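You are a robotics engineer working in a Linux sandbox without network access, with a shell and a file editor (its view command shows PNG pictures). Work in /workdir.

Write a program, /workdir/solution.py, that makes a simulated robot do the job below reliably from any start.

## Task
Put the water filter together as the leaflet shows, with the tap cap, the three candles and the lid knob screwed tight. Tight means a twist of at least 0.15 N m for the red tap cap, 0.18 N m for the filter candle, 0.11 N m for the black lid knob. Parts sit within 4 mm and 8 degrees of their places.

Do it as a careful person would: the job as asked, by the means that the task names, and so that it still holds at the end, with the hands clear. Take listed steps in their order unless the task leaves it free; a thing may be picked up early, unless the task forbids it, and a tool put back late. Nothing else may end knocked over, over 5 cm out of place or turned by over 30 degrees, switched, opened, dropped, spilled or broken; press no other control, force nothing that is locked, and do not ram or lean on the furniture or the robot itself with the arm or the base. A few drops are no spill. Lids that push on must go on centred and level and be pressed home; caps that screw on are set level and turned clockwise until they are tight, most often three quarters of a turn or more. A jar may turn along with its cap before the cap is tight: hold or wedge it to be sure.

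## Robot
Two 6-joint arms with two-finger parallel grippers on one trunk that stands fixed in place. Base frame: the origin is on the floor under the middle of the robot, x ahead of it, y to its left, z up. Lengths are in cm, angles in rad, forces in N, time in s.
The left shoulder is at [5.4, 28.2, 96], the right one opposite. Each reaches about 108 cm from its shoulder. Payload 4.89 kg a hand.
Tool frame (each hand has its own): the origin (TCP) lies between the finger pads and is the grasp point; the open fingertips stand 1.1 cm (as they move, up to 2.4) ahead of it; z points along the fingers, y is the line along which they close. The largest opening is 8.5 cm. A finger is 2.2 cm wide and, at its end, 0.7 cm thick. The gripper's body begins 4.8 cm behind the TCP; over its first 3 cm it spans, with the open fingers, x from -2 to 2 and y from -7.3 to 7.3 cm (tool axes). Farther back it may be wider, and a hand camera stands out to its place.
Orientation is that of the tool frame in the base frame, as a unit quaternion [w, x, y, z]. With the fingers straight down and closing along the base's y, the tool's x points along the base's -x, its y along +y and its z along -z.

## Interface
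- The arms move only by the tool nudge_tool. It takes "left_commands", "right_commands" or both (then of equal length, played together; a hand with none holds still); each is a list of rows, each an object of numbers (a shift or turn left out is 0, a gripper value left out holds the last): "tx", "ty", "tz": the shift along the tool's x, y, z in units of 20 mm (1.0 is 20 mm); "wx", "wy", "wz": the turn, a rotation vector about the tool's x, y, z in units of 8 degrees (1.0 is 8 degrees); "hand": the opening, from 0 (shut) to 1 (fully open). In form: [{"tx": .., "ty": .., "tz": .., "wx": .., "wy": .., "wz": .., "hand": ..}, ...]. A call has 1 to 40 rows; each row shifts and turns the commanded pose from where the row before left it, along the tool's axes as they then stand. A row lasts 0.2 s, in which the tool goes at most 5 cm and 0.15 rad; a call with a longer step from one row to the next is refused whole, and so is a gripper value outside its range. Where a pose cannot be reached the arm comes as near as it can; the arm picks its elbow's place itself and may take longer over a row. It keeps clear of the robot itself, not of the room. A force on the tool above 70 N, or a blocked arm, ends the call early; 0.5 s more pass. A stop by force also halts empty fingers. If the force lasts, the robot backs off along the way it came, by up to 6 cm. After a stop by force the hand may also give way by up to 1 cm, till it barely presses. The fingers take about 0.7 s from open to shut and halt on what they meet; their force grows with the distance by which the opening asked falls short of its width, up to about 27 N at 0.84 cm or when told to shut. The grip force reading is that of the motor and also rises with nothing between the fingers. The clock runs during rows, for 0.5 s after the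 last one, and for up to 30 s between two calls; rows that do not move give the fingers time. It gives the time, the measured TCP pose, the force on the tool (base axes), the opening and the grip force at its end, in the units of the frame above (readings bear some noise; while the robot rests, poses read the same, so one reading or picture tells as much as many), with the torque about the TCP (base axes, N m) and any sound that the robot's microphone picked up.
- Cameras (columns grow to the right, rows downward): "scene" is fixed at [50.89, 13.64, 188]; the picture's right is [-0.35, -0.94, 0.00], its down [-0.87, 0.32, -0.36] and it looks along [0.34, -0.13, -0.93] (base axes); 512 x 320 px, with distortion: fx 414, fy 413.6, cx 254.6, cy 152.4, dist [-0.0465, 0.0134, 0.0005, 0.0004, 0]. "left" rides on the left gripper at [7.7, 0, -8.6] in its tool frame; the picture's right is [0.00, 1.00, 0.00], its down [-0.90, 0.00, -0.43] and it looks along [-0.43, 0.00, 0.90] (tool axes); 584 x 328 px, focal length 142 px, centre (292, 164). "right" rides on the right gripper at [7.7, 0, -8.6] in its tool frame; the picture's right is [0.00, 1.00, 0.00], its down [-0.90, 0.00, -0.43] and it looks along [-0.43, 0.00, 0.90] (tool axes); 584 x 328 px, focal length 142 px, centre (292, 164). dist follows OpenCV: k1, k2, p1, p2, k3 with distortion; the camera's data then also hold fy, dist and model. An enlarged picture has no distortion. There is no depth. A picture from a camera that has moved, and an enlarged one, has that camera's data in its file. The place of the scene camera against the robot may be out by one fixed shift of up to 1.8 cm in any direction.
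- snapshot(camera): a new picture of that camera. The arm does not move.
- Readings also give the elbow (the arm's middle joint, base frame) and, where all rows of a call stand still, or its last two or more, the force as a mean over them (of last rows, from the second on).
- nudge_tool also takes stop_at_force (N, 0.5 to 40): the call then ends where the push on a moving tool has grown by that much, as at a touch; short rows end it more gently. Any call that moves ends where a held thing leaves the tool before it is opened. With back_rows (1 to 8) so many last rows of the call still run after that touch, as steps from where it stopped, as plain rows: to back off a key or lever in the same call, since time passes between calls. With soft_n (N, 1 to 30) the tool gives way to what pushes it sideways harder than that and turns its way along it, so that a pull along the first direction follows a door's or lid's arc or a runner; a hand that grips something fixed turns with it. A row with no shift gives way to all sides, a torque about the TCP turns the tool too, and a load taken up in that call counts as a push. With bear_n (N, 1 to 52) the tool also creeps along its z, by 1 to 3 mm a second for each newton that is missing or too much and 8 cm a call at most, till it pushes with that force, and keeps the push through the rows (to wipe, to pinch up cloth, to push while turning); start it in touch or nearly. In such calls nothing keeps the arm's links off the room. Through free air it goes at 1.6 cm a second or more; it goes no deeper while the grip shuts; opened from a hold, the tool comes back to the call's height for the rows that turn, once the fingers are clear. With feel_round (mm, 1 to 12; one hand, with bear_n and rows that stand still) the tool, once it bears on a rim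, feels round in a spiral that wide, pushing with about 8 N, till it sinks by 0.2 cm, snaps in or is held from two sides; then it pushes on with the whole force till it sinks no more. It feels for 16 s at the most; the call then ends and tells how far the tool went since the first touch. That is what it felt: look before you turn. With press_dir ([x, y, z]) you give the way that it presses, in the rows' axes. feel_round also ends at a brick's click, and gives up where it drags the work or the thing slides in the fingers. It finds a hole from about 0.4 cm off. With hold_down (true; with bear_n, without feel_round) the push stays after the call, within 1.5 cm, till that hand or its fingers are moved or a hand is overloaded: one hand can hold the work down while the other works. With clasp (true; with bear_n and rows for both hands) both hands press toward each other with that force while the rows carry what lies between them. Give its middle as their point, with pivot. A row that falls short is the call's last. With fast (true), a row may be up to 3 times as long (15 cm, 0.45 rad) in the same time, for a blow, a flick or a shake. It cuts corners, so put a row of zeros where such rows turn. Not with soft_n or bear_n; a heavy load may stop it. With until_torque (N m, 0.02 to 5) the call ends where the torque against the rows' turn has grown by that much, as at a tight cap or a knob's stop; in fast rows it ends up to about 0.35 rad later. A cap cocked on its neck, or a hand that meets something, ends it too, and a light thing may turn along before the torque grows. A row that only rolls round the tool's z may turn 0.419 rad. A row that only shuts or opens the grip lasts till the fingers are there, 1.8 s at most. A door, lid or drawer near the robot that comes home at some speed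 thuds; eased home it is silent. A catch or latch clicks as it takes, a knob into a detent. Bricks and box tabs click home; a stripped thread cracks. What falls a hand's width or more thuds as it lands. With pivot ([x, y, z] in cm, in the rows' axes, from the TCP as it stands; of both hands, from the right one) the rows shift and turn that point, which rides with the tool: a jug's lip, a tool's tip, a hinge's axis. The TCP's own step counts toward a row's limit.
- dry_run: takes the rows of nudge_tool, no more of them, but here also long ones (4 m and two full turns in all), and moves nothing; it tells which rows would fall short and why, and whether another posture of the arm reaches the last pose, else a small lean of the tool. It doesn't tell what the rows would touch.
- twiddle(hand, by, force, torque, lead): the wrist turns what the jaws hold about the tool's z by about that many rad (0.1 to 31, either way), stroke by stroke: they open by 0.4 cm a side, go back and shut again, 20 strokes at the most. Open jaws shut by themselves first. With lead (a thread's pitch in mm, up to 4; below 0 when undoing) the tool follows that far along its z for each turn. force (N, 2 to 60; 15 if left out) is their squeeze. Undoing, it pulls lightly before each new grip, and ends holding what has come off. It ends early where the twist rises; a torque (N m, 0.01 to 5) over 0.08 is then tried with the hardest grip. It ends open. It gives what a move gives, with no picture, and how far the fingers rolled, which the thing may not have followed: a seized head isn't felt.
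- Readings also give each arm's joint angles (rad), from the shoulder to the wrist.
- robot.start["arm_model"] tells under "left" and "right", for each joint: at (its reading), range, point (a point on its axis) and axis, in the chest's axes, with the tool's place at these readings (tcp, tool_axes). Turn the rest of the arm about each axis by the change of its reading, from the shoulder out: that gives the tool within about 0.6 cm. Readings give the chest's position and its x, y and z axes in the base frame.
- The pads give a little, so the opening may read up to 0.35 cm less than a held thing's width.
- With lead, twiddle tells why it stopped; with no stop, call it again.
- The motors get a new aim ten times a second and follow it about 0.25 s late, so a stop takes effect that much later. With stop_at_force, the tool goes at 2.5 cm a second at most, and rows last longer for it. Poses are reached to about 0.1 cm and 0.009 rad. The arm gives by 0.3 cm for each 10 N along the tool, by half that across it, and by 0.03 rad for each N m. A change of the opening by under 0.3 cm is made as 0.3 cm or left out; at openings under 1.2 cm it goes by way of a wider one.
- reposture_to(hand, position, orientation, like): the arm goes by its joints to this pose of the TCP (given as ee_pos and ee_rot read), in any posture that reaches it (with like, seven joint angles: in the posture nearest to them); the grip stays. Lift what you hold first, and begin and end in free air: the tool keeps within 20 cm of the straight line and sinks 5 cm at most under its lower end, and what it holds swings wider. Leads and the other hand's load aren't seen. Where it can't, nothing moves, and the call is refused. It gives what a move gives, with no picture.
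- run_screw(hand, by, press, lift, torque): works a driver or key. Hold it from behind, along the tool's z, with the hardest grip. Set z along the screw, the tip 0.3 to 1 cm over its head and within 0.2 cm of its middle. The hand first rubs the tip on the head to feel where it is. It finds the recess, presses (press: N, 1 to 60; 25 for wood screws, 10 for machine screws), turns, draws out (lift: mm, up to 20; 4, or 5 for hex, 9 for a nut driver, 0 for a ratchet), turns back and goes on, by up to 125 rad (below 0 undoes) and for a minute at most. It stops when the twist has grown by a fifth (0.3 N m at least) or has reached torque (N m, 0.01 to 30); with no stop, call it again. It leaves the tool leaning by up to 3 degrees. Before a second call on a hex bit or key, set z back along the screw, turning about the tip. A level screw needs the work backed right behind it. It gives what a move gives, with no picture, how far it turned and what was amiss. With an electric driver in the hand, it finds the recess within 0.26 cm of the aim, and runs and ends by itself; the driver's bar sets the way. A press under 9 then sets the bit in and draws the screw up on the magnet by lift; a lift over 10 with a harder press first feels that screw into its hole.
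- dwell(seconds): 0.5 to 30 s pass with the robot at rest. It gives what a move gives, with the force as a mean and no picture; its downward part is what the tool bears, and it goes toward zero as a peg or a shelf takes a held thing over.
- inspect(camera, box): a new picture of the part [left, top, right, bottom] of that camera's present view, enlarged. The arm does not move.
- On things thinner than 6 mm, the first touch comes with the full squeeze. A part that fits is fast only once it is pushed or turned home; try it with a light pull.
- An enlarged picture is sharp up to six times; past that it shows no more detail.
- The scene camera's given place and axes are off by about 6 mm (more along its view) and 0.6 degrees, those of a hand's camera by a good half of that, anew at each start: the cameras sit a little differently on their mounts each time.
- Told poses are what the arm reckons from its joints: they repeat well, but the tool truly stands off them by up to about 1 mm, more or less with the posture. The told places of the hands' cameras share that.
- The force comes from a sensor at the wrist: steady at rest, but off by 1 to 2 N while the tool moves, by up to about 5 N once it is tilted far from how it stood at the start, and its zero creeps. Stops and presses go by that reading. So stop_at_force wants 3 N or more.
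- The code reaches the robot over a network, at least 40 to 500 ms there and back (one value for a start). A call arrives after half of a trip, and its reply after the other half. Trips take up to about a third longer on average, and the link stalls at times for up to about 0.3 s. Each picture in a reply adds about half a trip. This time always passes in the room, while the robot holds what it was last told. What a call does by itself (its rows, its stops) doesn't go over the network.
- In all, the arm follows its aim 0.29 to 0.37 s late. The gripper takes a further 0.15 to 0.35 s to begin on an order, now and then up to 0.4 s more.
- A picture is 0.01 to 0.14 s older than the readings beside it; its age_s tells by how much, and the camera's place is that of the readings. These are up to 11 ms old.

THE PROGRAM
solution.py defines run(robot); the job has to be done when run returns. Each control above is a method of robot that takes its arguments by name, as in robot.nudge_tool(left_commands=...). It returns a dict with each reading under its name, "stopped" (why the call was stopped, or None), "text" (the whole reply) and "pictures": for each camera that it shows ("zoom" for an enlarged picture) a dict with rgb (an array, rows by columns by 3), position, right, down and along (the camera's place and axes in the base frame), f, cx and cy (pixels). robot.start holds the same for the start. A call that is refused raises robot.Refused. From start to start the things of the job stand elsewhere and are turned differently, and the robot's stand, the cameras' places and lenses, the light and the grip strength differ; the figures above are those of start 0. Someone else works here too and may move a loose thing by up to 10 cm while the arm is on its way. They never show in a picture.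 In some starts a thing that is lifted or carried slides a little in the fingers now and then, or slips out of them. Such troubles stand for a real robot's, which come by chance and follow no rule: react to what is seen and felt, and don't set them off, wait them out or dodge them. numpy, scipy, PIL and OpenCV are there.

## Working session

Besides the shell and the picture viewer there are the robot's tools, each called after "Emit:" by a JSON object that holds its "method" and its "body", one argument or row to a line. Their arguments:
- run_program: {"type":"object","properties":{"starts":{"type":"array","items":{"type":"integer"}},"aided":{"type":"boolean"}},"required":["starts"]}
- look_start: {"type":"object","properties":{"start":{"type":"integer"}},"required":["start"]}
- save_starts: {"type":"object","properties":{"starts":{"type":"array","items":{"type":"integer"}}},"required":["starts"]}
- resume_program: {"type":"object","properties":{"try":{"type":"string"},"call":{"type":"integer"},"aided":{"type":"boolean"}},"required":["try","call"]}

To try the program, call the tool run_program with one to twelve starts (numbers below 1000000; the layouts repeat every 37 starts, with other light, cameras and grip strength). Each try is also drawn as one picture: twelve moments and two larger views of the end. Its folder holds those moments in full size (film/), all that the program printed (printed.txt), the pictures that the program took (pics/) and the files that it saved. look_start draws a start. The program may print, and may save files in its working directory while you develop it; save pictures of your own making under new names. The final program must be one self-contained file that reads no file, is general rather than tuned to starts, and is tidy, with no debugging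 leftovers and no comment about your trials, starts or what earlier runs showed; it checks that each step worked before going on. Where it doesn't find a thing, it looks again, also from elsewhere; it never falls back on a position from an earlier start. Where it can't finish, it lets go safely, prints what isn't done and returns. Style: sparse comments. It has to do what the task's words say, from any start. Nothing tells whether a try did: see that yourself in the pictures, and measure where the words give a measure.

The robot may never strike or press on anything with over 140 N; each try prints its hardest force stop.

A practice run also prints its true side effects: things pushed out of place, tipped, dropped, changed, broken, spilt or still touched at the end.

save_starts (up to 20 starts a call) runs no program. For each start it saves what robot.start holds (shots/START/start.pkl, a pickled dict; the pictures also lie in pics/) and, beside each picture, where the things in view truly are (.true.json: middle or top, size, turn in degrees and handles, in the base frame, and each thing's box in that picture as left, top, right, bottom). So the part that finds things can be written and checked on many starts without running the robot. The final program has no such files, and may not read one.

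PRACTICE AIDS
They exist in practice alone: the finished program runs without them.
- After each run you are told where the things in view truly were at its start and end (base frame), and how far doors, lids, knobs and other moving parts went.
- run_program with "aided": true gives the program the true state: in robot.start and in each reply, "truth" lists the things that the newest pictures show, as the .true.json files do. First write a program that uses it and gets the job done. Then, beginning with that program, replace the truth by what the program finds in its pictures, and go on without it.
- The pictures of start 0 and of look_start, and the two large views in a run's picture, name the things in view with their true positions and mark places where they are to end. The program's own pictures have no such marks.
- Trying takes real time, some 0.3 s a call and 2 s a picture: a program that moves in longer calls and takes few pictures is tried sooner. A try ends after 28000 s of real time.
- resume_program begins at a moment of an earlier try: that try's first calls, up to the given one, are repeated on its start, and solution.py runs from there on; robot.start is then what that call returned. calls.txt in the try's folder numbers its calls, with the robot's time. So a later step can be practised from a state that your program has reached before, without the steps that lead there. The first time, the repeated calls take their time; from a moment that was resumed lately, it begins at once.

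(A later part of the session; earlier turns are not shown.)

```bash
cd /workdir && ls && wc -l src/* dev/*.py && cat build.sh && cat src/a_head.py src/b_shapes.py
```

```text
__pycache__
build.sh
dev
last.sh
pics
runs
shots
solution.py
src
start0
tmp
   56 src/a_head.py
  121 src/b_shapes.py
  269 src/c_vision.py
  209 src/d_arm.py
  511 src/e_job.py
   30 dev/core0.py
   66 dev/dims.py
   37 dev/dims_fit.py
    7 dev/dims_show.py
   37 dev/e1.py
   29 dev/e2.py
   23 dev/e3.py
   34 dev/e4.py
   11 dev/e5.py
   40 dev/explib.py
    3 dev/full.py
   13 dev/grip_rect.py
   61 dev/hooks.py
   23 dev/kin.py
   15 dev/off.py
   17 dev/rect.py
   39 dev/surv.py
   15 dev/t_cal.py
   16 dev/t_search.py
   16 dev/t_stud.py
   20 dev/x1.py
   22 dev/x2.py
 1740 total
#!/bin/bash
cd /workdir
if [ -z "$1" ]; then
  cat src/*.py | python3 -c "
import sys,re
s=sys.stdin.read()
s=s.replace('    def note(self, *args):\n        pass\n\n','')
s=re.sub(r'(?m)^ *self\.note\(.*\n','',s)
sys.stdout.write(s.rstrip()+'\n')" > solution.py
else cat src/*.py dev/hooks.py "$@" > solution.py; fi
python3 -m py_compile solution.py
"""Assembles the water filter: pin, tap cap, cartridge, plate, washers, candles, ring, upper tank, sieve, lid, knob.

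Every part is a solid of revolution. Its outline is fitted to pictures of the hand cameras, on the table, in the
fingers and in its place. Lengths are in cm, angles in rad.
"""
from functools import cached_property

import cv2
import numpy as np
from scipy.ndimage import distance_transform_edt, maximum_filter
from scipy.spatial.transform import Rotation

UP = np.array([0., 0., 1.])
DEG = np.pi / 180
TABLE = 74.


class Trouble(Exception):
    """A step has not worked."""


def turn(vector):
    return Rotation.from_rotvec(vector).as_matrix()


def turn_of(matrix):
    return Rotation.from_matrix(matrix).as_rotvec()


def heading(angle):
    return np.array([np.cos(angle), np.sin(angle), 0.])


def bearing(vector):
    return np.arctan2(vector[1], vector[0])


def wrap(angle, period=2 * np.pi):
    return (angle + period / 2) % period - period / 2


def span(vector):
    return np.hypot(vector[..., 0], vector[..., 1])


def unit(vector):
    return vector / np.linalg.norm(vector)


def swing(a, b):
    """The shortest rotation that takes direction a to direction b."""
    axis = np.cross(a, b)
    size = np.linalg.norm(axis)
    return turn(axis / max(size, 1e-9) * np.arctan2(size, a @ b))


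# ---------------------------------------------------------------- the parts

class Shape:
    """A profile of (radius, height, edge, colour) points, running from the bottom round the outside to the top.

    edge weighs how clearly that circle shows; colour is that of the face which ends there.
    """
    CELL = .05

    def __init__(self, *points, glass=False):
        self.profile = np.array([p[:2] for p in points], float)
        self.edges = [p[2] for p in points]
        self.colours = [p[3] if len(p) > 3 else None for p in points]
        self.glass = glass
        self.radius, self.height = self.profile.max(0)

    @cached_property
    def distances(self):
        """Distance to the solid and all that lies under it, by height (from -4) and radius."""
        solid = np.zeros((int((self.height + 8) / self.CELL), int((self.radius + 4) / self.CELL)), np.uint8)
        cv2.fillPoly(solid, [np.round((self.profile + [0, 4]) / self.CELL).astype(np.int32)], 1)
        solid = np.maximum.accumulate(solid[::-1], 0)[::-1]
        return (distance_transform_edt(1 - solid) - distance_transform_edt(solid)) * self.CELL

    def hides(self, points, eye):
        """Which points the solid hides from the eye, both in its own frame."""
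        rays = eye - points
        length = np.linalg.norm(rays, axis=1)[:, None]
        (r0, z0), (r1, z1) = self.profile[:-1].T, self.profile[1:].T
        flat = z0 == z1
        slope = (r1 - r0) / np.where(flat, 1, z1 - z0)
        (x, y, z), (dx, dy, dz) = points.T[..., None], (rays / length).T[..., None]
        t = (z0 - z) / np.where(np.abs(dz) < 1e-9, 1e-9, dz)
        r = np.hypot(x + t * dx, y + t * dy)
        hit = flat & (t > .06) & (t < length) & ((r - r0) * (r - r1) < 0)
        r = r0 + slope * (z - z0)
        a, b, c = dx * dx + dy * dy - (slope * dz) ** 2, x * dx + y * dy - r * slope * dz, x * x + y * y - r * r
        root = np.sqrt(np.maximum(b * b - a * c, 0))
        for sign in (-1, 1):
            t = (sign * root - b) / np.where(np.abs(a) < 1e-9, 1e-9, a)
            hit |= ~flat & (root > 0) & (t > .06) & (t < length) & ((z + t * dz - z0) * (z + t * dz - z1) < 0)
        return hit.any(1)


SHAPES = {
    'tank': Shape((0, 0, 0), (7.98, 0, .5), (7.98, 2.5, .5, 'black'), (7.48, 3, .5), (7.48, 12.5, 1), (7.25, 12.5, .5),
                  (7.25, 3.4, .3), (2.7, 3.4, .3), (2.7, 4.5, .5), (2.35, 4.5, .3), (2.35, 3.4, .3), (0, 3.4, 0, 'grey')),
    'tap': Shape((0, 0, 0), (1.1, 0, .7), (1.1, 2.8, .7, 'white'), (1, 2.9, .3), (.77, 2.9, .3, 'white'), (.66, 2.78, 1),
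                 (.66, .5, 0), (0, .5, 0)),
    'pin': Shape((0, 0, 0), (.48, 0, 0), (.6, .12, .7), (.6, 3.28, 1, 'orange'), (.48, 3.4, .4), (0, 3.4, 0, 'orange')),
    'cap': Shape((0, 0, 0), (1.55, 0, .7), (1.55, 2.9, 1, 'red'), (1.4, 3.05, .4), (0, 3.05, 0, 'red')),
    'cartridge': Shape((0, 0, 0), (2.1, 0, 0), (2.25, .15, .7), (2.25, 1.57, .7, 'white'), (2.25, 5.17, .7),
                       (2.25, 6.6, 1, 'white'), (2.1, 6.75, .4), (0, 6.75, 0, 'white')),
    'plate': Shape((0, 0, 0), (6.9, 0, 0), (7.1, .8, 0), (7.9, .8, .7), (7.9, 1.3, 1), (7.08, 1.3, .5, 'white'),
                   (7.08, 2.9, .5), (6.88, 3.1, .3), (6.6, 3.1, 1, 'white'), (6.6, 1.3, .5), (0, 1.3, 0, 'white')),
    'stud': Shape((0, 0, 0), (.58, 0, .3), (.58, 1.85, .3, 'white'), (.45, 2, .3), (.3, 2, 1), (0, 2, 0, 'black')),
    'washer': Shape((.68, .05, .5), (1.6, 0, .7), (1.6, .5, 1, 'black'), (.75, .5, .7, 'black'), (.68, .05, 0)),
    'candle': Shape((0, 0, 0), (1.8, 0, .7), (1.8, 1.8, 1, 'blue'), (1.8, 6.2, 0, 'white'), (1.5, 6.9, 1),
                    (0, 7.2, 0, 'white')),
    'ring': Shape((7.16, 0, .5), (7.9, 0, .7), (7.9, .88, 1), (7.2, .88, 1, 'yellow'), (7.16, 0, 0)),
    'upper tank': Shape((7.2, 0, .5), (7.5, 0, 1), (7.5, 10, 1, 'teal'), (7.2, 10, .5), (7.2, 0, 0), glass=True),
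    'sieve': Shape((0, 0, 0), (6.9, 0, .3), (6.9, 1.4, 0), (7.8, 1.4, .5), (7.8, 1.78, 1), (6.63, 1.78, 1, 'blue'),
                   (6.63, .33, 1), (.79, .33, 1), (.79, 1.78, .5, 'blue'), (0, 1.78, 0, 'blue')),
    'lid': Shape((0, 0, 0), (6.5, 0, 0), (6.5, .7, 0), (7.8, .7, .5), (7.8, .94, 1), (1.3, 1.6, .5, 'grey'),
                 (1.3, 2.8, .5), (.36, 2.8, .3), (.36, 4.2, .3), (0, 4.2, 0)),
    'knob': Shape((0, 0, 0), (1.6, 0, 1), (1.6, 2.2, .5, 'black'), (1.31, 2.5, .3), (0, 2.5, 0, 'black')),
}


class Body:
    """A part: the middle of its foot, and its axes."""

    def __init__(self, kind, pos, rot=None):
        self.kind, self.shape = kind, SHAPES[kind]
        self.pos = np.array(pos, float)
        self.rot = np.eye(3) if rot is None else np.array(rot)

    def copy(self):
        return Body(self.kind, self.pos, self.rot)

    @property
    def middle(self):
        return self.pos + self.rot[:, 2] * self.shape.height / 2

    @property
    def top(self):
        return self.pos[2] + self.shape.height

    @property
    def lean(self):
        return np.arccos(np.clip(self.rot[2, 2], -1, 1))

    def local(self, points):
        return (points - self.pos) @ np.linalg.inv(self.rot).T

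    def world(self, points):
        return points @ self.rot.T + self.pos

    def distance(self, points):
        table, cell = self.shape.distances, self.shape.CELL
        p = self.local(points)
        rows = np.clip(np.round((p[..., 2] + 4) / cell).astype(int), 0, table.shape[0] - 1)
        return table[rows, np.minimum(np.round(span(p) / cell).astype(int), table.shape[1] - 1)]


def finger_tip(opening):
    """How far the fingertips stand ahead of the TCP."""
    return np.sqrt(5.67 ** 2 - (opening / 2 - .55) ** 2) - 3.25


def hand_boxes(opening):
    """The gripper as boxes (low corner, high corner) in the tool frame."""
    y, z = opening / 2, finger_tip(opening)
    finger = [((-1.1, y, z - 3.8), (1.1, y + .7, z)), ((-.8, y + .7, z - 4.2), (.8, y + 1.25, z - .55)),
              ((-1.5, y, z - 5.6), (1.5, y + 3.1, z - 3.9)), ((-1.5, 2, -9.8), (1.5, min(7.3, y + 5.2), z - 5.6))]
    mirrored = [((a[0], -b[1], a[2]), (b[0], -a[1], b[2])) for a, b in finger]
    body = [((-2, -4.2, -9), (2, 4.2, -4.8)), ((-5.4, -3.8, -15), (3.8, 3.8, -9)),
            ((-5, -5, -30), (5, 5, -15)), ((6.4, -2.2, -12), (10, 2.2, -8))]
    return np.array(finger + mirrored + body)
```

```bash
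cd /workdir && cat src/c_vision.py src/d_arm.py
```

```text
# ---------------------------------------------------------------- seeing

class View:
    """A picture, with the camera's corrected pose and the pose of the hand that carries it."""

    def __init__(self, picture, tool, opening, mount, table_colour=None):
        self.rgb = picture['rgb']
        self.size = np.array(self.rgb.shape[1::-1])
        self.f = picture['f']
        self.centre = np.array([picture['cx'], picture['cy']]) - .5
        self.tool, self.opening = tool, opening
        self.image = cv2.GaussianBlur(np.sqrt(self.rgb.astype(np.float32) + 6), (0, 0), 1)
        self.table_colour = table_colour
        self.masks = {}
        self.set_mount(mount)

    def set_mount(self, mount):
        self.eye, self.axes = self.tool[0] + self.tool[1] @ mount[0], self.tool[1] @ mount[1]

    def project(self, points):
        p = (points - self.eye) @ self.axes
        return self.centre + self.f * p[..., :2] / np.maximum(p[..., 2:], .01)

    def scale(self, point):
        """Pixels a cm at a point."""
        return self.f / max((point - self.eye) @ self.axes[:, 2], 1)

    @staticmethod
    def sample(image, pixels):
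        pixels = pixels.astype(np.float32)
        return cv2.remap(image, pixels[..., 0], pixels[..., 1], cv2.INTER_LINEAR)

    @cached_property
    def grain(self):
        """Edge direction (as a doubled angle), with a length near 1 on a clear edge."""
        gx, gy = (cv2.Sobel(self.image, cv2.CV_32F, *d, scale=1 / 8) for d in ((1, 0), (0, 1)))
        xx, yy, xy = (cv2.GaussianBlur((a * b).sum(2), (0, 0), .7) for a, b in ((gx, gx), (gy, gy), (gx, gy)))
        floor = 2 * np.median(xx + yy) + .08 ** 2
        return np.dstack([xx - yy, 2 * xy]) / (xx + yy + min(floor, .2 ** 2))[..., None]

    @cached_property
    def tones(self):
        """Redness, blueness and brightness as logarithms, all zero on the table."""
        r, g, b = 2 * np.log(self.image).transpose(2, 0, 1)
        tones = np.dstack([r - g, b - g, np.maximum(r, np.maximum(g, b))])
        return tones if self.table_colour is None else tones - np.float32(self.table_colour)

    def mask(self, colour):
        if colour not in self.masks:
            self.masks[colour] = COLOURS[colour](*self.tones.transpose(2, 0, 1)).astype(np.float32)
        return self.masks[colour]

    def sees(self, points, others=()):
        """Which points lie in the picture and are hidden neither by the hand nor by the other bodies."""
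        pixels = self.project(points)
        seen = ((pixels > 3) & (pixels < self.size - 4)).all(1)
        eye = (self.eye - self.tool[0]) @ self.tool[1]
        rays = (points - self.eye) @ self.tool[1] + 1e-9
        boxes = hand_boxes(self.opening)[:9, :, None] + np.array([-.08, .08])[:, None, None]
        t = (boxes - eye) / rays
        enter, leave = t.min(1).max(2), t.max(1).min(2)
        seen &= ~((enter < leave) & (leave > 0) & (enter < 1)).any(0)
        for other in others:
            if not other.shape.glass and seen.any():
                seen[seen] = ~other.shape.hides(other.local(points[seen]), other.local(self.eye))
        return seen


def above(value, level, width):
    return np.clip((value - level) / width + .5, 0, 1)


def within(value, low, high, width):
    return above(value, low, width) * above(-value, -high, width)


COLOURS = {
    'red': lambda r, b, v: above(r, .42, .15) * above(b, -.08, .1),
    'orange': lambda r, b, v: above(r, .36, .12) * above(-b, .1, .1),
    'yellow': lambda r, b, v: within(r, .12, .36, .08) * above(-b, .42, .15),
    'blue': lambda r, b, v: above(b, .4, .15) * above(-r, .03, .1),
    'white': lambda r, b, v: within(b, .07, .4, .06) * within(r, -.03, .2, .06) * above(v, -.5, .3),
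    'grey': lambda r, b, v: within(b, .1, .48, .08) * within(r, -.08, .2, .06),
    'black': lambda r, b, v: above(b, .05, .1) * above(-v, .45, .2) * within(r, -.15, .28, .1),
    'teal': lambda r, b, v: within(r, -.25, -.03, .04) * within(b, .03, .4, .06),
}


class Outline:
    """The edges and the coloured faces of a body that a view should show."""

    def __init__(self, view, body, others=(), pitch=6):
        shape, eye = body.shape, body.local(view.eye)
        step = pitch / view.scale(body.middle)
        points, tangents, weights, faces, colours = [], [], [], [], []

        def circle(radius, height, most):
            angles = np.linspace(0, 2 * np.pi, int(np.clip(2 * np.pi * radius / step, 12, most)), endpoint=False)
            return np.c_[radius * np.cos(angles), radius * np.sin(angles), 0 * angles + height]

        for i, (r, z) in enumerate(shape.profile):
            r0, z0 = shape.profile[max(i - 1, 0)]
            if shape.edges[i]:
                points.append(circle(r, z, 90))
                tangents.append(np.cross(UP, points[-1]) / r)
                weights.append(np.full(len(points[-1]), shape.edges[i] * min(r * 2 * np.pi / step / len(points[-1]), 1.5)))
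            if r == r0 and z - z0 > .45 and span(eye) > 1.1 * r:
                count = int(np.clip((z - z0) * span(eye) / np.linalg.norm(eye) / step, 1, 25))
                heights = z0 + (z - z0) * (np.arange(count) + .5) / count
                for sign in (-1, 1):
                    side = heading(bearing(eye) + sign * np.arccos(r / span(eye))) * (r + .004)
                    points.append(side + heights[:, None] * UP)
                    tangents.append(np.tile(UP, (count, 1)))
                    weights.append(np.ones(count))
            if shape.colours[i]:
                for mix in (.35, .65):
                    faces.append(circle(r0 + mix * (r - r0) + .01, z0 + mix * (z - z0) + .01, 16))
                    colours += [shape.colours[i]] * len(faces[-1])
        count = sum(map(len, points))
        both = np.vstack(points + faces)
        open_ = np.ones(len(both), bool) if shape.glass else ~shape.hides(both, eye)
        both = body.world(both)
        seen = open_ & view.sees(both, others)
        weights = np.concatenate(weights)
        self.view = view
        self.share = weights[seen[:count]].sum() / max(weights[open_[:count]].sum(), 1e-9)
        self.points, self.weights = both[:count][seen[:count]], weights[seen[:count]]
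        self.faces, self.colours = both[count:][seen[count:]], np.array(colours)[seen[count:]]
        self.pixels = view.project(self.points)
        along = view.project(self.points + .01 * np.vstack(tangents)[seen[:count]] @ body.rot.T) - self.pixels
        self.normals = along[:, ::-1] * [1, -1] / (np.linalg.norm(along, axis=1)[:, None] + 1e-12)

    def score(self, shifts=np.zeros((1, 3))):
        """For each shift of the body, how well edges and colours agree with the picture (0 to 1 each)."""
        view = self.view
        if len(self.points) < 8:
            return np.zeros(len(shifts)), np.zeros(len(shifts))
        nx, ny = self.normals.T
        grain = view.sample(view.grain, view.project(self.points + shifts[:, None]))
        edge = (grain * np.c_[nx * nx - ny * ny, 2 * nx * ny]).sum(2) @ self.weights / self.weights.sum()
        shares = [view.sample(view.mask(c), view.project(self.faces[self.colours == c] + shifts[:, None])).mean(1)
                  for c in set(self.colours) if (self.colours == c).sum() > 2]
        return np.maximum(edge, 0), np.mean(shares, 0) if shares else np.full(len(shifts), .5)

    def match(self, reach):
        """For each point: how far off the nearest edge lies, how sure that is, and its pixels a cm of shift."""
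        view, normals = self.view, self.normals
        steps = np.arange(-reach - 1, reach + 1.01, .5)
        line = self.pixels[:, None] + steps[:, None] * normals[:, None]
        tones = sum(view.sample(view.image, line + k * (normals[:, ::-1] * [1, -1])[:, None]) for k in (-1.5, 0, 1.5)) / 3
        slope = np.linalg.norm(tones[:, 2:] - tones[:, :-2], axis=2)
        before, here, after, steps = slope[:, :-2], slope[:, 1:-1], slope[:, 2:], steps[2:-2]
        merit = ((here >= before) & (here >= after)) * here / (here + .4) * np.exp(-.5 * (steps / (.6 * reach)) ** 2)
        best = np.arange(len(merit)), merit.argmax(1)
        a, b, c = before[best], here[best], after[best]
        offsets = steps[best[1]] + np.clip(.25 * (a - c) / np.minimum(a - 2 * b + c, -1e-6), -.5, .5)
        sure = (merit[best] > 0) * b * b / (b * b + .3 ** 2) * self.weights
        p = (self.points - view.eye) @ view.axes
        rates = np.c_[normals, -(normals * p[:, :2]).sum(1) / p[:, 2]] * view.f / p[:, 2:] @ view.axes.T
        return offsets, sure, rates


def robust_step(jacobian, offsets, sure, prior, stiffness, width):
    """A least-squares step that gives little weight to stray edges and is drawn to the prior."""
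    step = np.zeros(jacobian.shape[1])
    for _ in range(4):
        weights = sure / (1 + ((offsets - jacobian @ step) / width) ** 2) / 8
        weighted = jacobian.T * weights
        step = np.linalg.solve(weighted @ jacobian + np.diag(stiffness), weighted @ offsets + stiffness * prior)
    return step


FLAT = (3, 3, 1e-3, 1e-4, 1e-4, 1e-4)


def fit(views, body, others=(), slack=FLAT, axes=np.eye(3), reach=.3):
    """Moves the body onto its edges. slack: how far it may shift and turn, along and about the given axes."""
    moved, stiffness = np.zeros(6), 1 / np.array(slack, float) ** 2
    for share in (1, .7, .45, .3, .15, 0):
        rows = []
        for view in views:
            outline = Outline(view, body, others)
            if len(outline.points) >= 8:
                pixels = max(3, share * reach * view.scale(body.middle))
                offsets, sure, rates = outline.match(pixels)
                rows.append((np.c_[rates @ axes, np.cross(outline.points - body.middle, rates) @ axes], offsets, sure,
                             np.full(len(sure), pixels / 3)))
        if not rows:
            break
        jacobian, offsets, sure, width = (np.concatenate(part) for part in zip(*rows))
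        step = robust_step(jacobian, offsets, sure, -moved, stiffness, width)
        moved += step
        middle = body.middle + axes @ step[:3]
        body.rot = turn(axes @ step[3:]) @ body.rot
        body.pos += middle - body.middle
    return body


def merit(edge, colour, weight=.75):
    return edge * (1 - weight + weight * colour)


def quality(view, body, others=(), weight=.75):
    """How well the picture bears the body out, and how much of it is in sight. weight is that of the colours."""
    outline = Outline(view, body, others)
    return float(merit(*outline.score(), weight)[0]), outline.share


def slide(view, body, radius, others=(), plane=np.eye(3)[:2]):
    """Shifts the body to where it agrees best with the picture, within a radius."""
    step = max(2 / view.scale(body.middle), radius / 20)
    grid = np.arange(-np.ceil(radius / step), np.ceil(radius / step) + .1) * step
    shifts = np.stack(np.meshgrid(grid, grid), -1).reshape(-1, 2) @ plane
    body.pos += shifts[merit(*Outline(view, body, others, 8).score(shifts), .3).argmax()]
    return body


def refine(view, body, radius, others=(), plane=np.eye(3)[:2], **options):
    """The body as the picture has it: close to where it was, unless it fits clearly better farther off."""
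    guesses = [fit([view], start, others, **options) for start in (body.copy(), slide(view, body.copy(), radius, others, plane))]
    (near, near_share), (far, far_share) = (quality(view, guess, others, .3) for guess in guesses)
    return (guesses[1], far, far_share) if far > near + .03 else (guesses[0], near, near_share)


def search(view, kind, height, area, count=4):
    """The best upright bodies of a kind in an area (x0, x1, y0, y1), as (quality, body), best first."""
    step, side = .3, 24
    xs, ys = (np.arange(low, high + side * step, step) for low, high in (area[:2], area[2:]))
    grid = (np.arange(side) - side // 2) * step
    shifts = np.stack(np.meshgrid(grid, grid, [0], indexing='ij'), -1).reshape(-1, 3)
    scores = np.zeros((len(xs), len(ys)))
    for i in range(0, len(xs) - side, side):
        for j in range(0, len(ys) - side, side):
            outline = Outline(view, Body(kind, (xs[i + side // 2], ys[j + side // 2], height)), pitch=8)
            if outline.share > .25:
                scores[i:i + side, j:j + side] = merit(*outline.score(shifts)).reshape(side, side)
    peaks = np.argwhere((scores == maximum_filter(scores, 9)) & (scores > .05))
    found = []
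    for i, j in sorted(peaks, key=lambda p: -scores[tuple(p)])[:count]:
        body = fit([view], slide(view, Body(kind, (xs[i], ys[j], height)), .6))
        value, share = quality(view, body)
        found.append((value * min(1, share / .6), body))
    return sorted(found, key=lambda f: -f[0])


def calibrate(views, body, mount):
    """The camera's mount, and the body's place, that make all views of the body agree."""
    moved, stiffness = np.zeros(9), 1 / np.array([.4] * 3 + [.008] * 3 + [3, 3, .3]) ** 2
    for reach in (.8, .6, .45, .3, .2, .12, .08, 0, 0):
        rows = []
        for view in views:
            view.set_mount(mount)
            outline = Outline(view, body)
            if len(outline.points) >= 8:
                pixels = max(3, reach * view.scale(body.middle))
                offsets, sure, rates = outline.match(pixels)
                axes = view.tool[1]
                rows.append((np.c_[-rates @ axes, -np.cross(outline.points - view.eye, rates) @ axes, rates], offsets, sure,
                             np.full(len(sure), pixels / 3)))
        jacobian, offsets, sure, width = (np.concatenate(part) for part in zip(*rows))
        step = robust_step(jacobian, offsets, sure, -moved, stiffness, width)
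        moved += step
        mount = mount[0] + step[:3], turn(step[3:6]) @ mount[1]
        body.pos += step[6:]
    for view in views:
        view.set_mount(mount)
    return mount


# ---------------------------------------------------------------- moving

CAMERA = np.array([7.7, 0, -8.63]), turn([0, -.4445, 0]) @ turn([0, 0, np.pi / 2])
FULL_OPENING = 8.5
ROW = 'tx', 'ty', 'tz', 'wx', 'wy', 'wz', 'hand'


def tool_axes(yaw, tilt):
    """Fingers down, leaning by tilt toward the direction yaw; they close across that direction."""
    return turn(yaw * UP) @ turn([0, -tilt, 0]) @ np.diag([-1., 1, -1])


def yaw_of(rot):
    return np.arctan2(-rot[0, 1], rot[1, 1])


def blend(a, b, shares):
    """Poses between two others; the hand never turns by way of facing backward."""
    yaws = yaw_of(a[1]), yaw_of(b[1])
    rests = turn(-yaws[0] * UP) @ a[1], turn(-yaws[1] * UP) @ b[1]
    lean = turn_of(rests[1] @ rests[0].T)
    return [(a[0] + s * (b[0] - a[0]), turn((yaws[0] + s * (yaws[1] - yaws[0])) * UP) @ turn(s * lean) @ rests[0])
            for s in shares]


def raised(pose, height):
    return pose[0] + height * UP, pose[1]


def turned(pose, centre, angle):
    """The pose swung round an upright axis."""
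    rot = turn(angle * UP)
    return centre + rot @ (pose[0] - centre), rot @ pose[1]


def pose_gap(a, b):
    return np.linalg.norm(a[0] - b[0]) + 10 * np.linalg.norm(turn_of(a[1].T @ b[1]))


def hand_points(opening):
    """Points over the gripper's surface, closer together on the fingers."""
    points = []
    for i, (low, high) in enumerate(hand_boxes(opening)):
        pitch = .6 if i in (0, 1, 4, 5) else 1.6 if i != 10 else 4
        grid = np.stack(np.meshgrid(*(np.linspace(a, b, int((b - a) / pitch) + 2) for a, b in zip(low, high))), -1)
        grid = grid.reshape(-1, 3)
        points.append(grid[((grid == low) | (grid == high)).any(1)])
    return np.vstack(points)


class Arm:
    def __init__(self, robot, side):
        self.robot, self.side = robot, side
        self.reply = robot.start
        self.aim = self.reading()
        self.offset = np.zeros(3)
        self.asked = FULL_OPENING
        self.mount = CAMERA
        self.table_colour = None
        self.shift = np.zeros(3)
        self.load = None
        picture = robot.start['pictures'][side]
        self.lens = picture['f'], np.array([picture['cx'], picture['cy']]), np.array(picture['rgb'].shape[1::-1])
        model = robot.start['arm_model'][side]
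        points, across, tcp = np.array(model['point']), np.array(model['axis'][1]), np.array(model['tcp'])
        self.shoulder = points[0] + robot.start['chest position']
        self.inset = (tcp - points[0]) @ across
        self.wrist = (tcp - points[5]) @ model['tool_axes'][2], np.linalg.norm(np.cross(tcp - points[5], model['tool_axes'][2]))
        self.length = sum(np.linalg.norm(np.cross(points[b] - points[a], across)) for a, b in ((1, 3), (3, 4)))

    def told(self, name):
        return np.array(self.reply[f'{self.side}_{name}'], float)

    def reading(self):
        return self.told('ee_pos'), Rotation.from_quat(np.roll(self.told('ee_rot'), -1)).as_matrix()

    @property
    def pose(self):
        pos, rot = self.reading()
        return pos + self.offset, rot

    @property
    def commanded(self):
        return self.aim[0] + self.offset, self.aim[1]

    @property
    def opening(self):
        return float(self.told('opening'))

    def facing(self, point):
        """The direction in which the arm stretches to reach a point."""
        way = point - self.shoulder
        return bearing(way) - np.arcsin(self.inset / span(way))

    def spare_reach(self, pose):
        """How much farther the elbow could stretch at this pose."""
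        pos, rot = pose
        wrist = pos - self.wrist[0] * rot[:, 2]
        across = heading(self.facing(wrist) + np.pi / 2)
        link = np.cross(rot[:, 2], across)
        joint = wrist - self.wrist[1] * link / np.linalg.norm(link) - self.inset * across
        return self.length - np.linalg.norm(joint - self.shoulder)

    def send(self, rows, **options):
        self.reply = self.robot.nudge_tool(**{f'{self.side}_commands': rows}, **options)
        return self.reply['stopped']

    def follow(self, poses, opening=None, trust=0., **options):
        """Runs through the poses, one a row, and returns why it stopped early, if it did.

        trust is how far the commanded pose is then taken to be the measured one.
        """
        if opening is not None:
            self.asked = opening
        for first in range(0, len(poses), 40):
            path, rows = [self.aim], []
            for target, axes in poses[first:first + 40]:
                pos, rot = path[-1]
                # rows count in hundredths of a cm and of a degree; what is left over goes into the next row
                shift = np.round((target - self.offset - pos) @ rot, 2)
                twist = np.round(turn_of(rot.T @ axes) / DEG, 2)
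                rows.append(dict(zip(ROW, map(float, np.r_[shift / 2, twist / 8, self.asked / FULL_OPENING]))))
                path.append((pos + rot @ shift, rot @ turn(twist * DEG)))
            stopped = self.send(rows, **options)
            here = self.reading()
            if stopped and 'as far along' in stopped:
                passed = [pose for a, b in zip(path, path[1:]) for pose in blend(a, b, np.linspace(0, 1, 11))]
                self.aim = min(passed, key=lambda pose: pose_gap(pose, here))
            elif stopped or trust and pose_gap(path[-1], here) > .4:
                self.aim = here
            else:
                self.aim = blend(path[-1], here, [trust])[0]
            if stopped:
                return stopped
        return None

    def move(self, *poses, opening=None, step=3., **options):
        """Goes through the poses, easing in and out; step is the most cm a row."""
        path = [self.commanded, *poses]
        rows = [max(np.linalg.norm(b[0] - a[0]) / step, 1e-6,
                    (abs(yaw_of(b[1]) - yaw_of(a[1])) + abs(b[1][2, 0] - a[1][2, 0]) * 1.5 + abs(b[1][2, 1] - a[1][2, 1])) / .13)
                for a, b in zip(path, path[1:])]
        ends = np.r_[0, np.cumsum(rows)]
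        count = int(np.ceil(ends[-1])) + (0 if 'stop_at_force' in options else 3)
        pace = np.ones(count) if 'stop_at_force' in options else np.minimum(np.minimum(
            np.arange(1, count + 1) / 2, np.arange(count, 0, -1) / 4), 1)
        marks = np.cumsum(pace) / pace.sum() * ends[-1]
        legs = np.clip(np.searchsorted(ends, marks - 1e-9) - 1, 0, len(rows) - 1)
        return self.follow([blend(path[i], path[i + 1], [(m - ends[i]) / rows[i]])[0] for i, m in zip(legs, marks)],
                           opening, **options)

    def creep(self, pose, force=4, trust=0.):
        """Goes slowly to a pose. Returns whether it met something on the way."""
        stopped = self.move(pose, step=.4, stop_at_force=force, trust=trust)
        if stopped and 'as much as was asked' not in stopped:
            raise Trouble(stopped)
        return bool(stopped)

    def bear(self, force, seconds, **options):
        """Presses straight down with a force, and eases off again."""
        down = [float(c) for c in -self.aim[1][2]]
        self.follow([self.commanded] * int(seconds * 5), bear_n=force, press_dir=down, trust=1, **options)
        self.creep(raised(self.commanded, -1), 3)

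    def grip(self, opening):
        self.asked = opening
        self.send([{'hand': opening / FULL_OPENING}])
        return self.opening

    def rest(self, seconds=1):
        """The mean force on the tool while it stands still."""
        self.reply = self.robot.dwell(seconds=seconds)
        return self.told('mean force')

    def picture(self, box):
        shot = self.robot.inspect(camera=self.side, box=[int(b) for b in box])['pictures']['zoom']
        rot = Rotation.from_matrix(np.c_[shot['right'], shot['down'], shot['along']] @ CAMERA[1].T).as_matrix()
        pos = np.array(shot['position']) - rot @ CAMERA[0]
        self.offset = np.clip(pos - self.reading()[0], -.25, .25) + self.shift
        return View(shot, (pos + self.shift, rot), self.opening, self.mount, self.table_colour)

    def look(self, *bodies, margin=1.):
        """An enlarged picture that holds these bodies."""
        f, centre, size = self.lens
        pos, rot = self.pose
        points = np.vstack([b.world(heading(a) * (b.shape.radius + margin) + z * UP)[None] for b in bodies
                            for a in np.arange(12) * np.pi / 6 for z in (-margin / 2, b.shape.height + margin / 2)])
        points = ((points - pos) @ rot - self.mount[0]) @ self.mount[1]
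        pixels = np.clip(centre + f * points[:, :2] / np.maximum(points[:, 2:], .5), 0, size)
        low, high = pixels.min(0), pixels.max(0)
        half = size / 2 * np.clip(((high - low) / size).max(), 1 / 6, 1)
        middle = np.clip((low + high) / 2, half, size - half)
        return self.picture(np.r_[middle - half, middle + half])

    def hold(self, body, pose=None):
        pos, rot = pose or self.pose
        self.load = Body(body.kind, (body.pos - pos) @ rot, rot.T @ body.rot)

    def held(self, pose=None):
        """The held part as it stands with the hand at a pose."""
        pos, rot = pose or self.pose
        return Body(self.load.kind, pos + rot @ self.load.pos, rot @ self.load.rot)

    def pose_for(self, place, near):
        """The pose, much like near, in which the held part stands upright with its foot at place."""
        rot = swing(near @ self.load.rot[:, 2], UP) @ near
        return place - rot @ self.load.pos, rot
```

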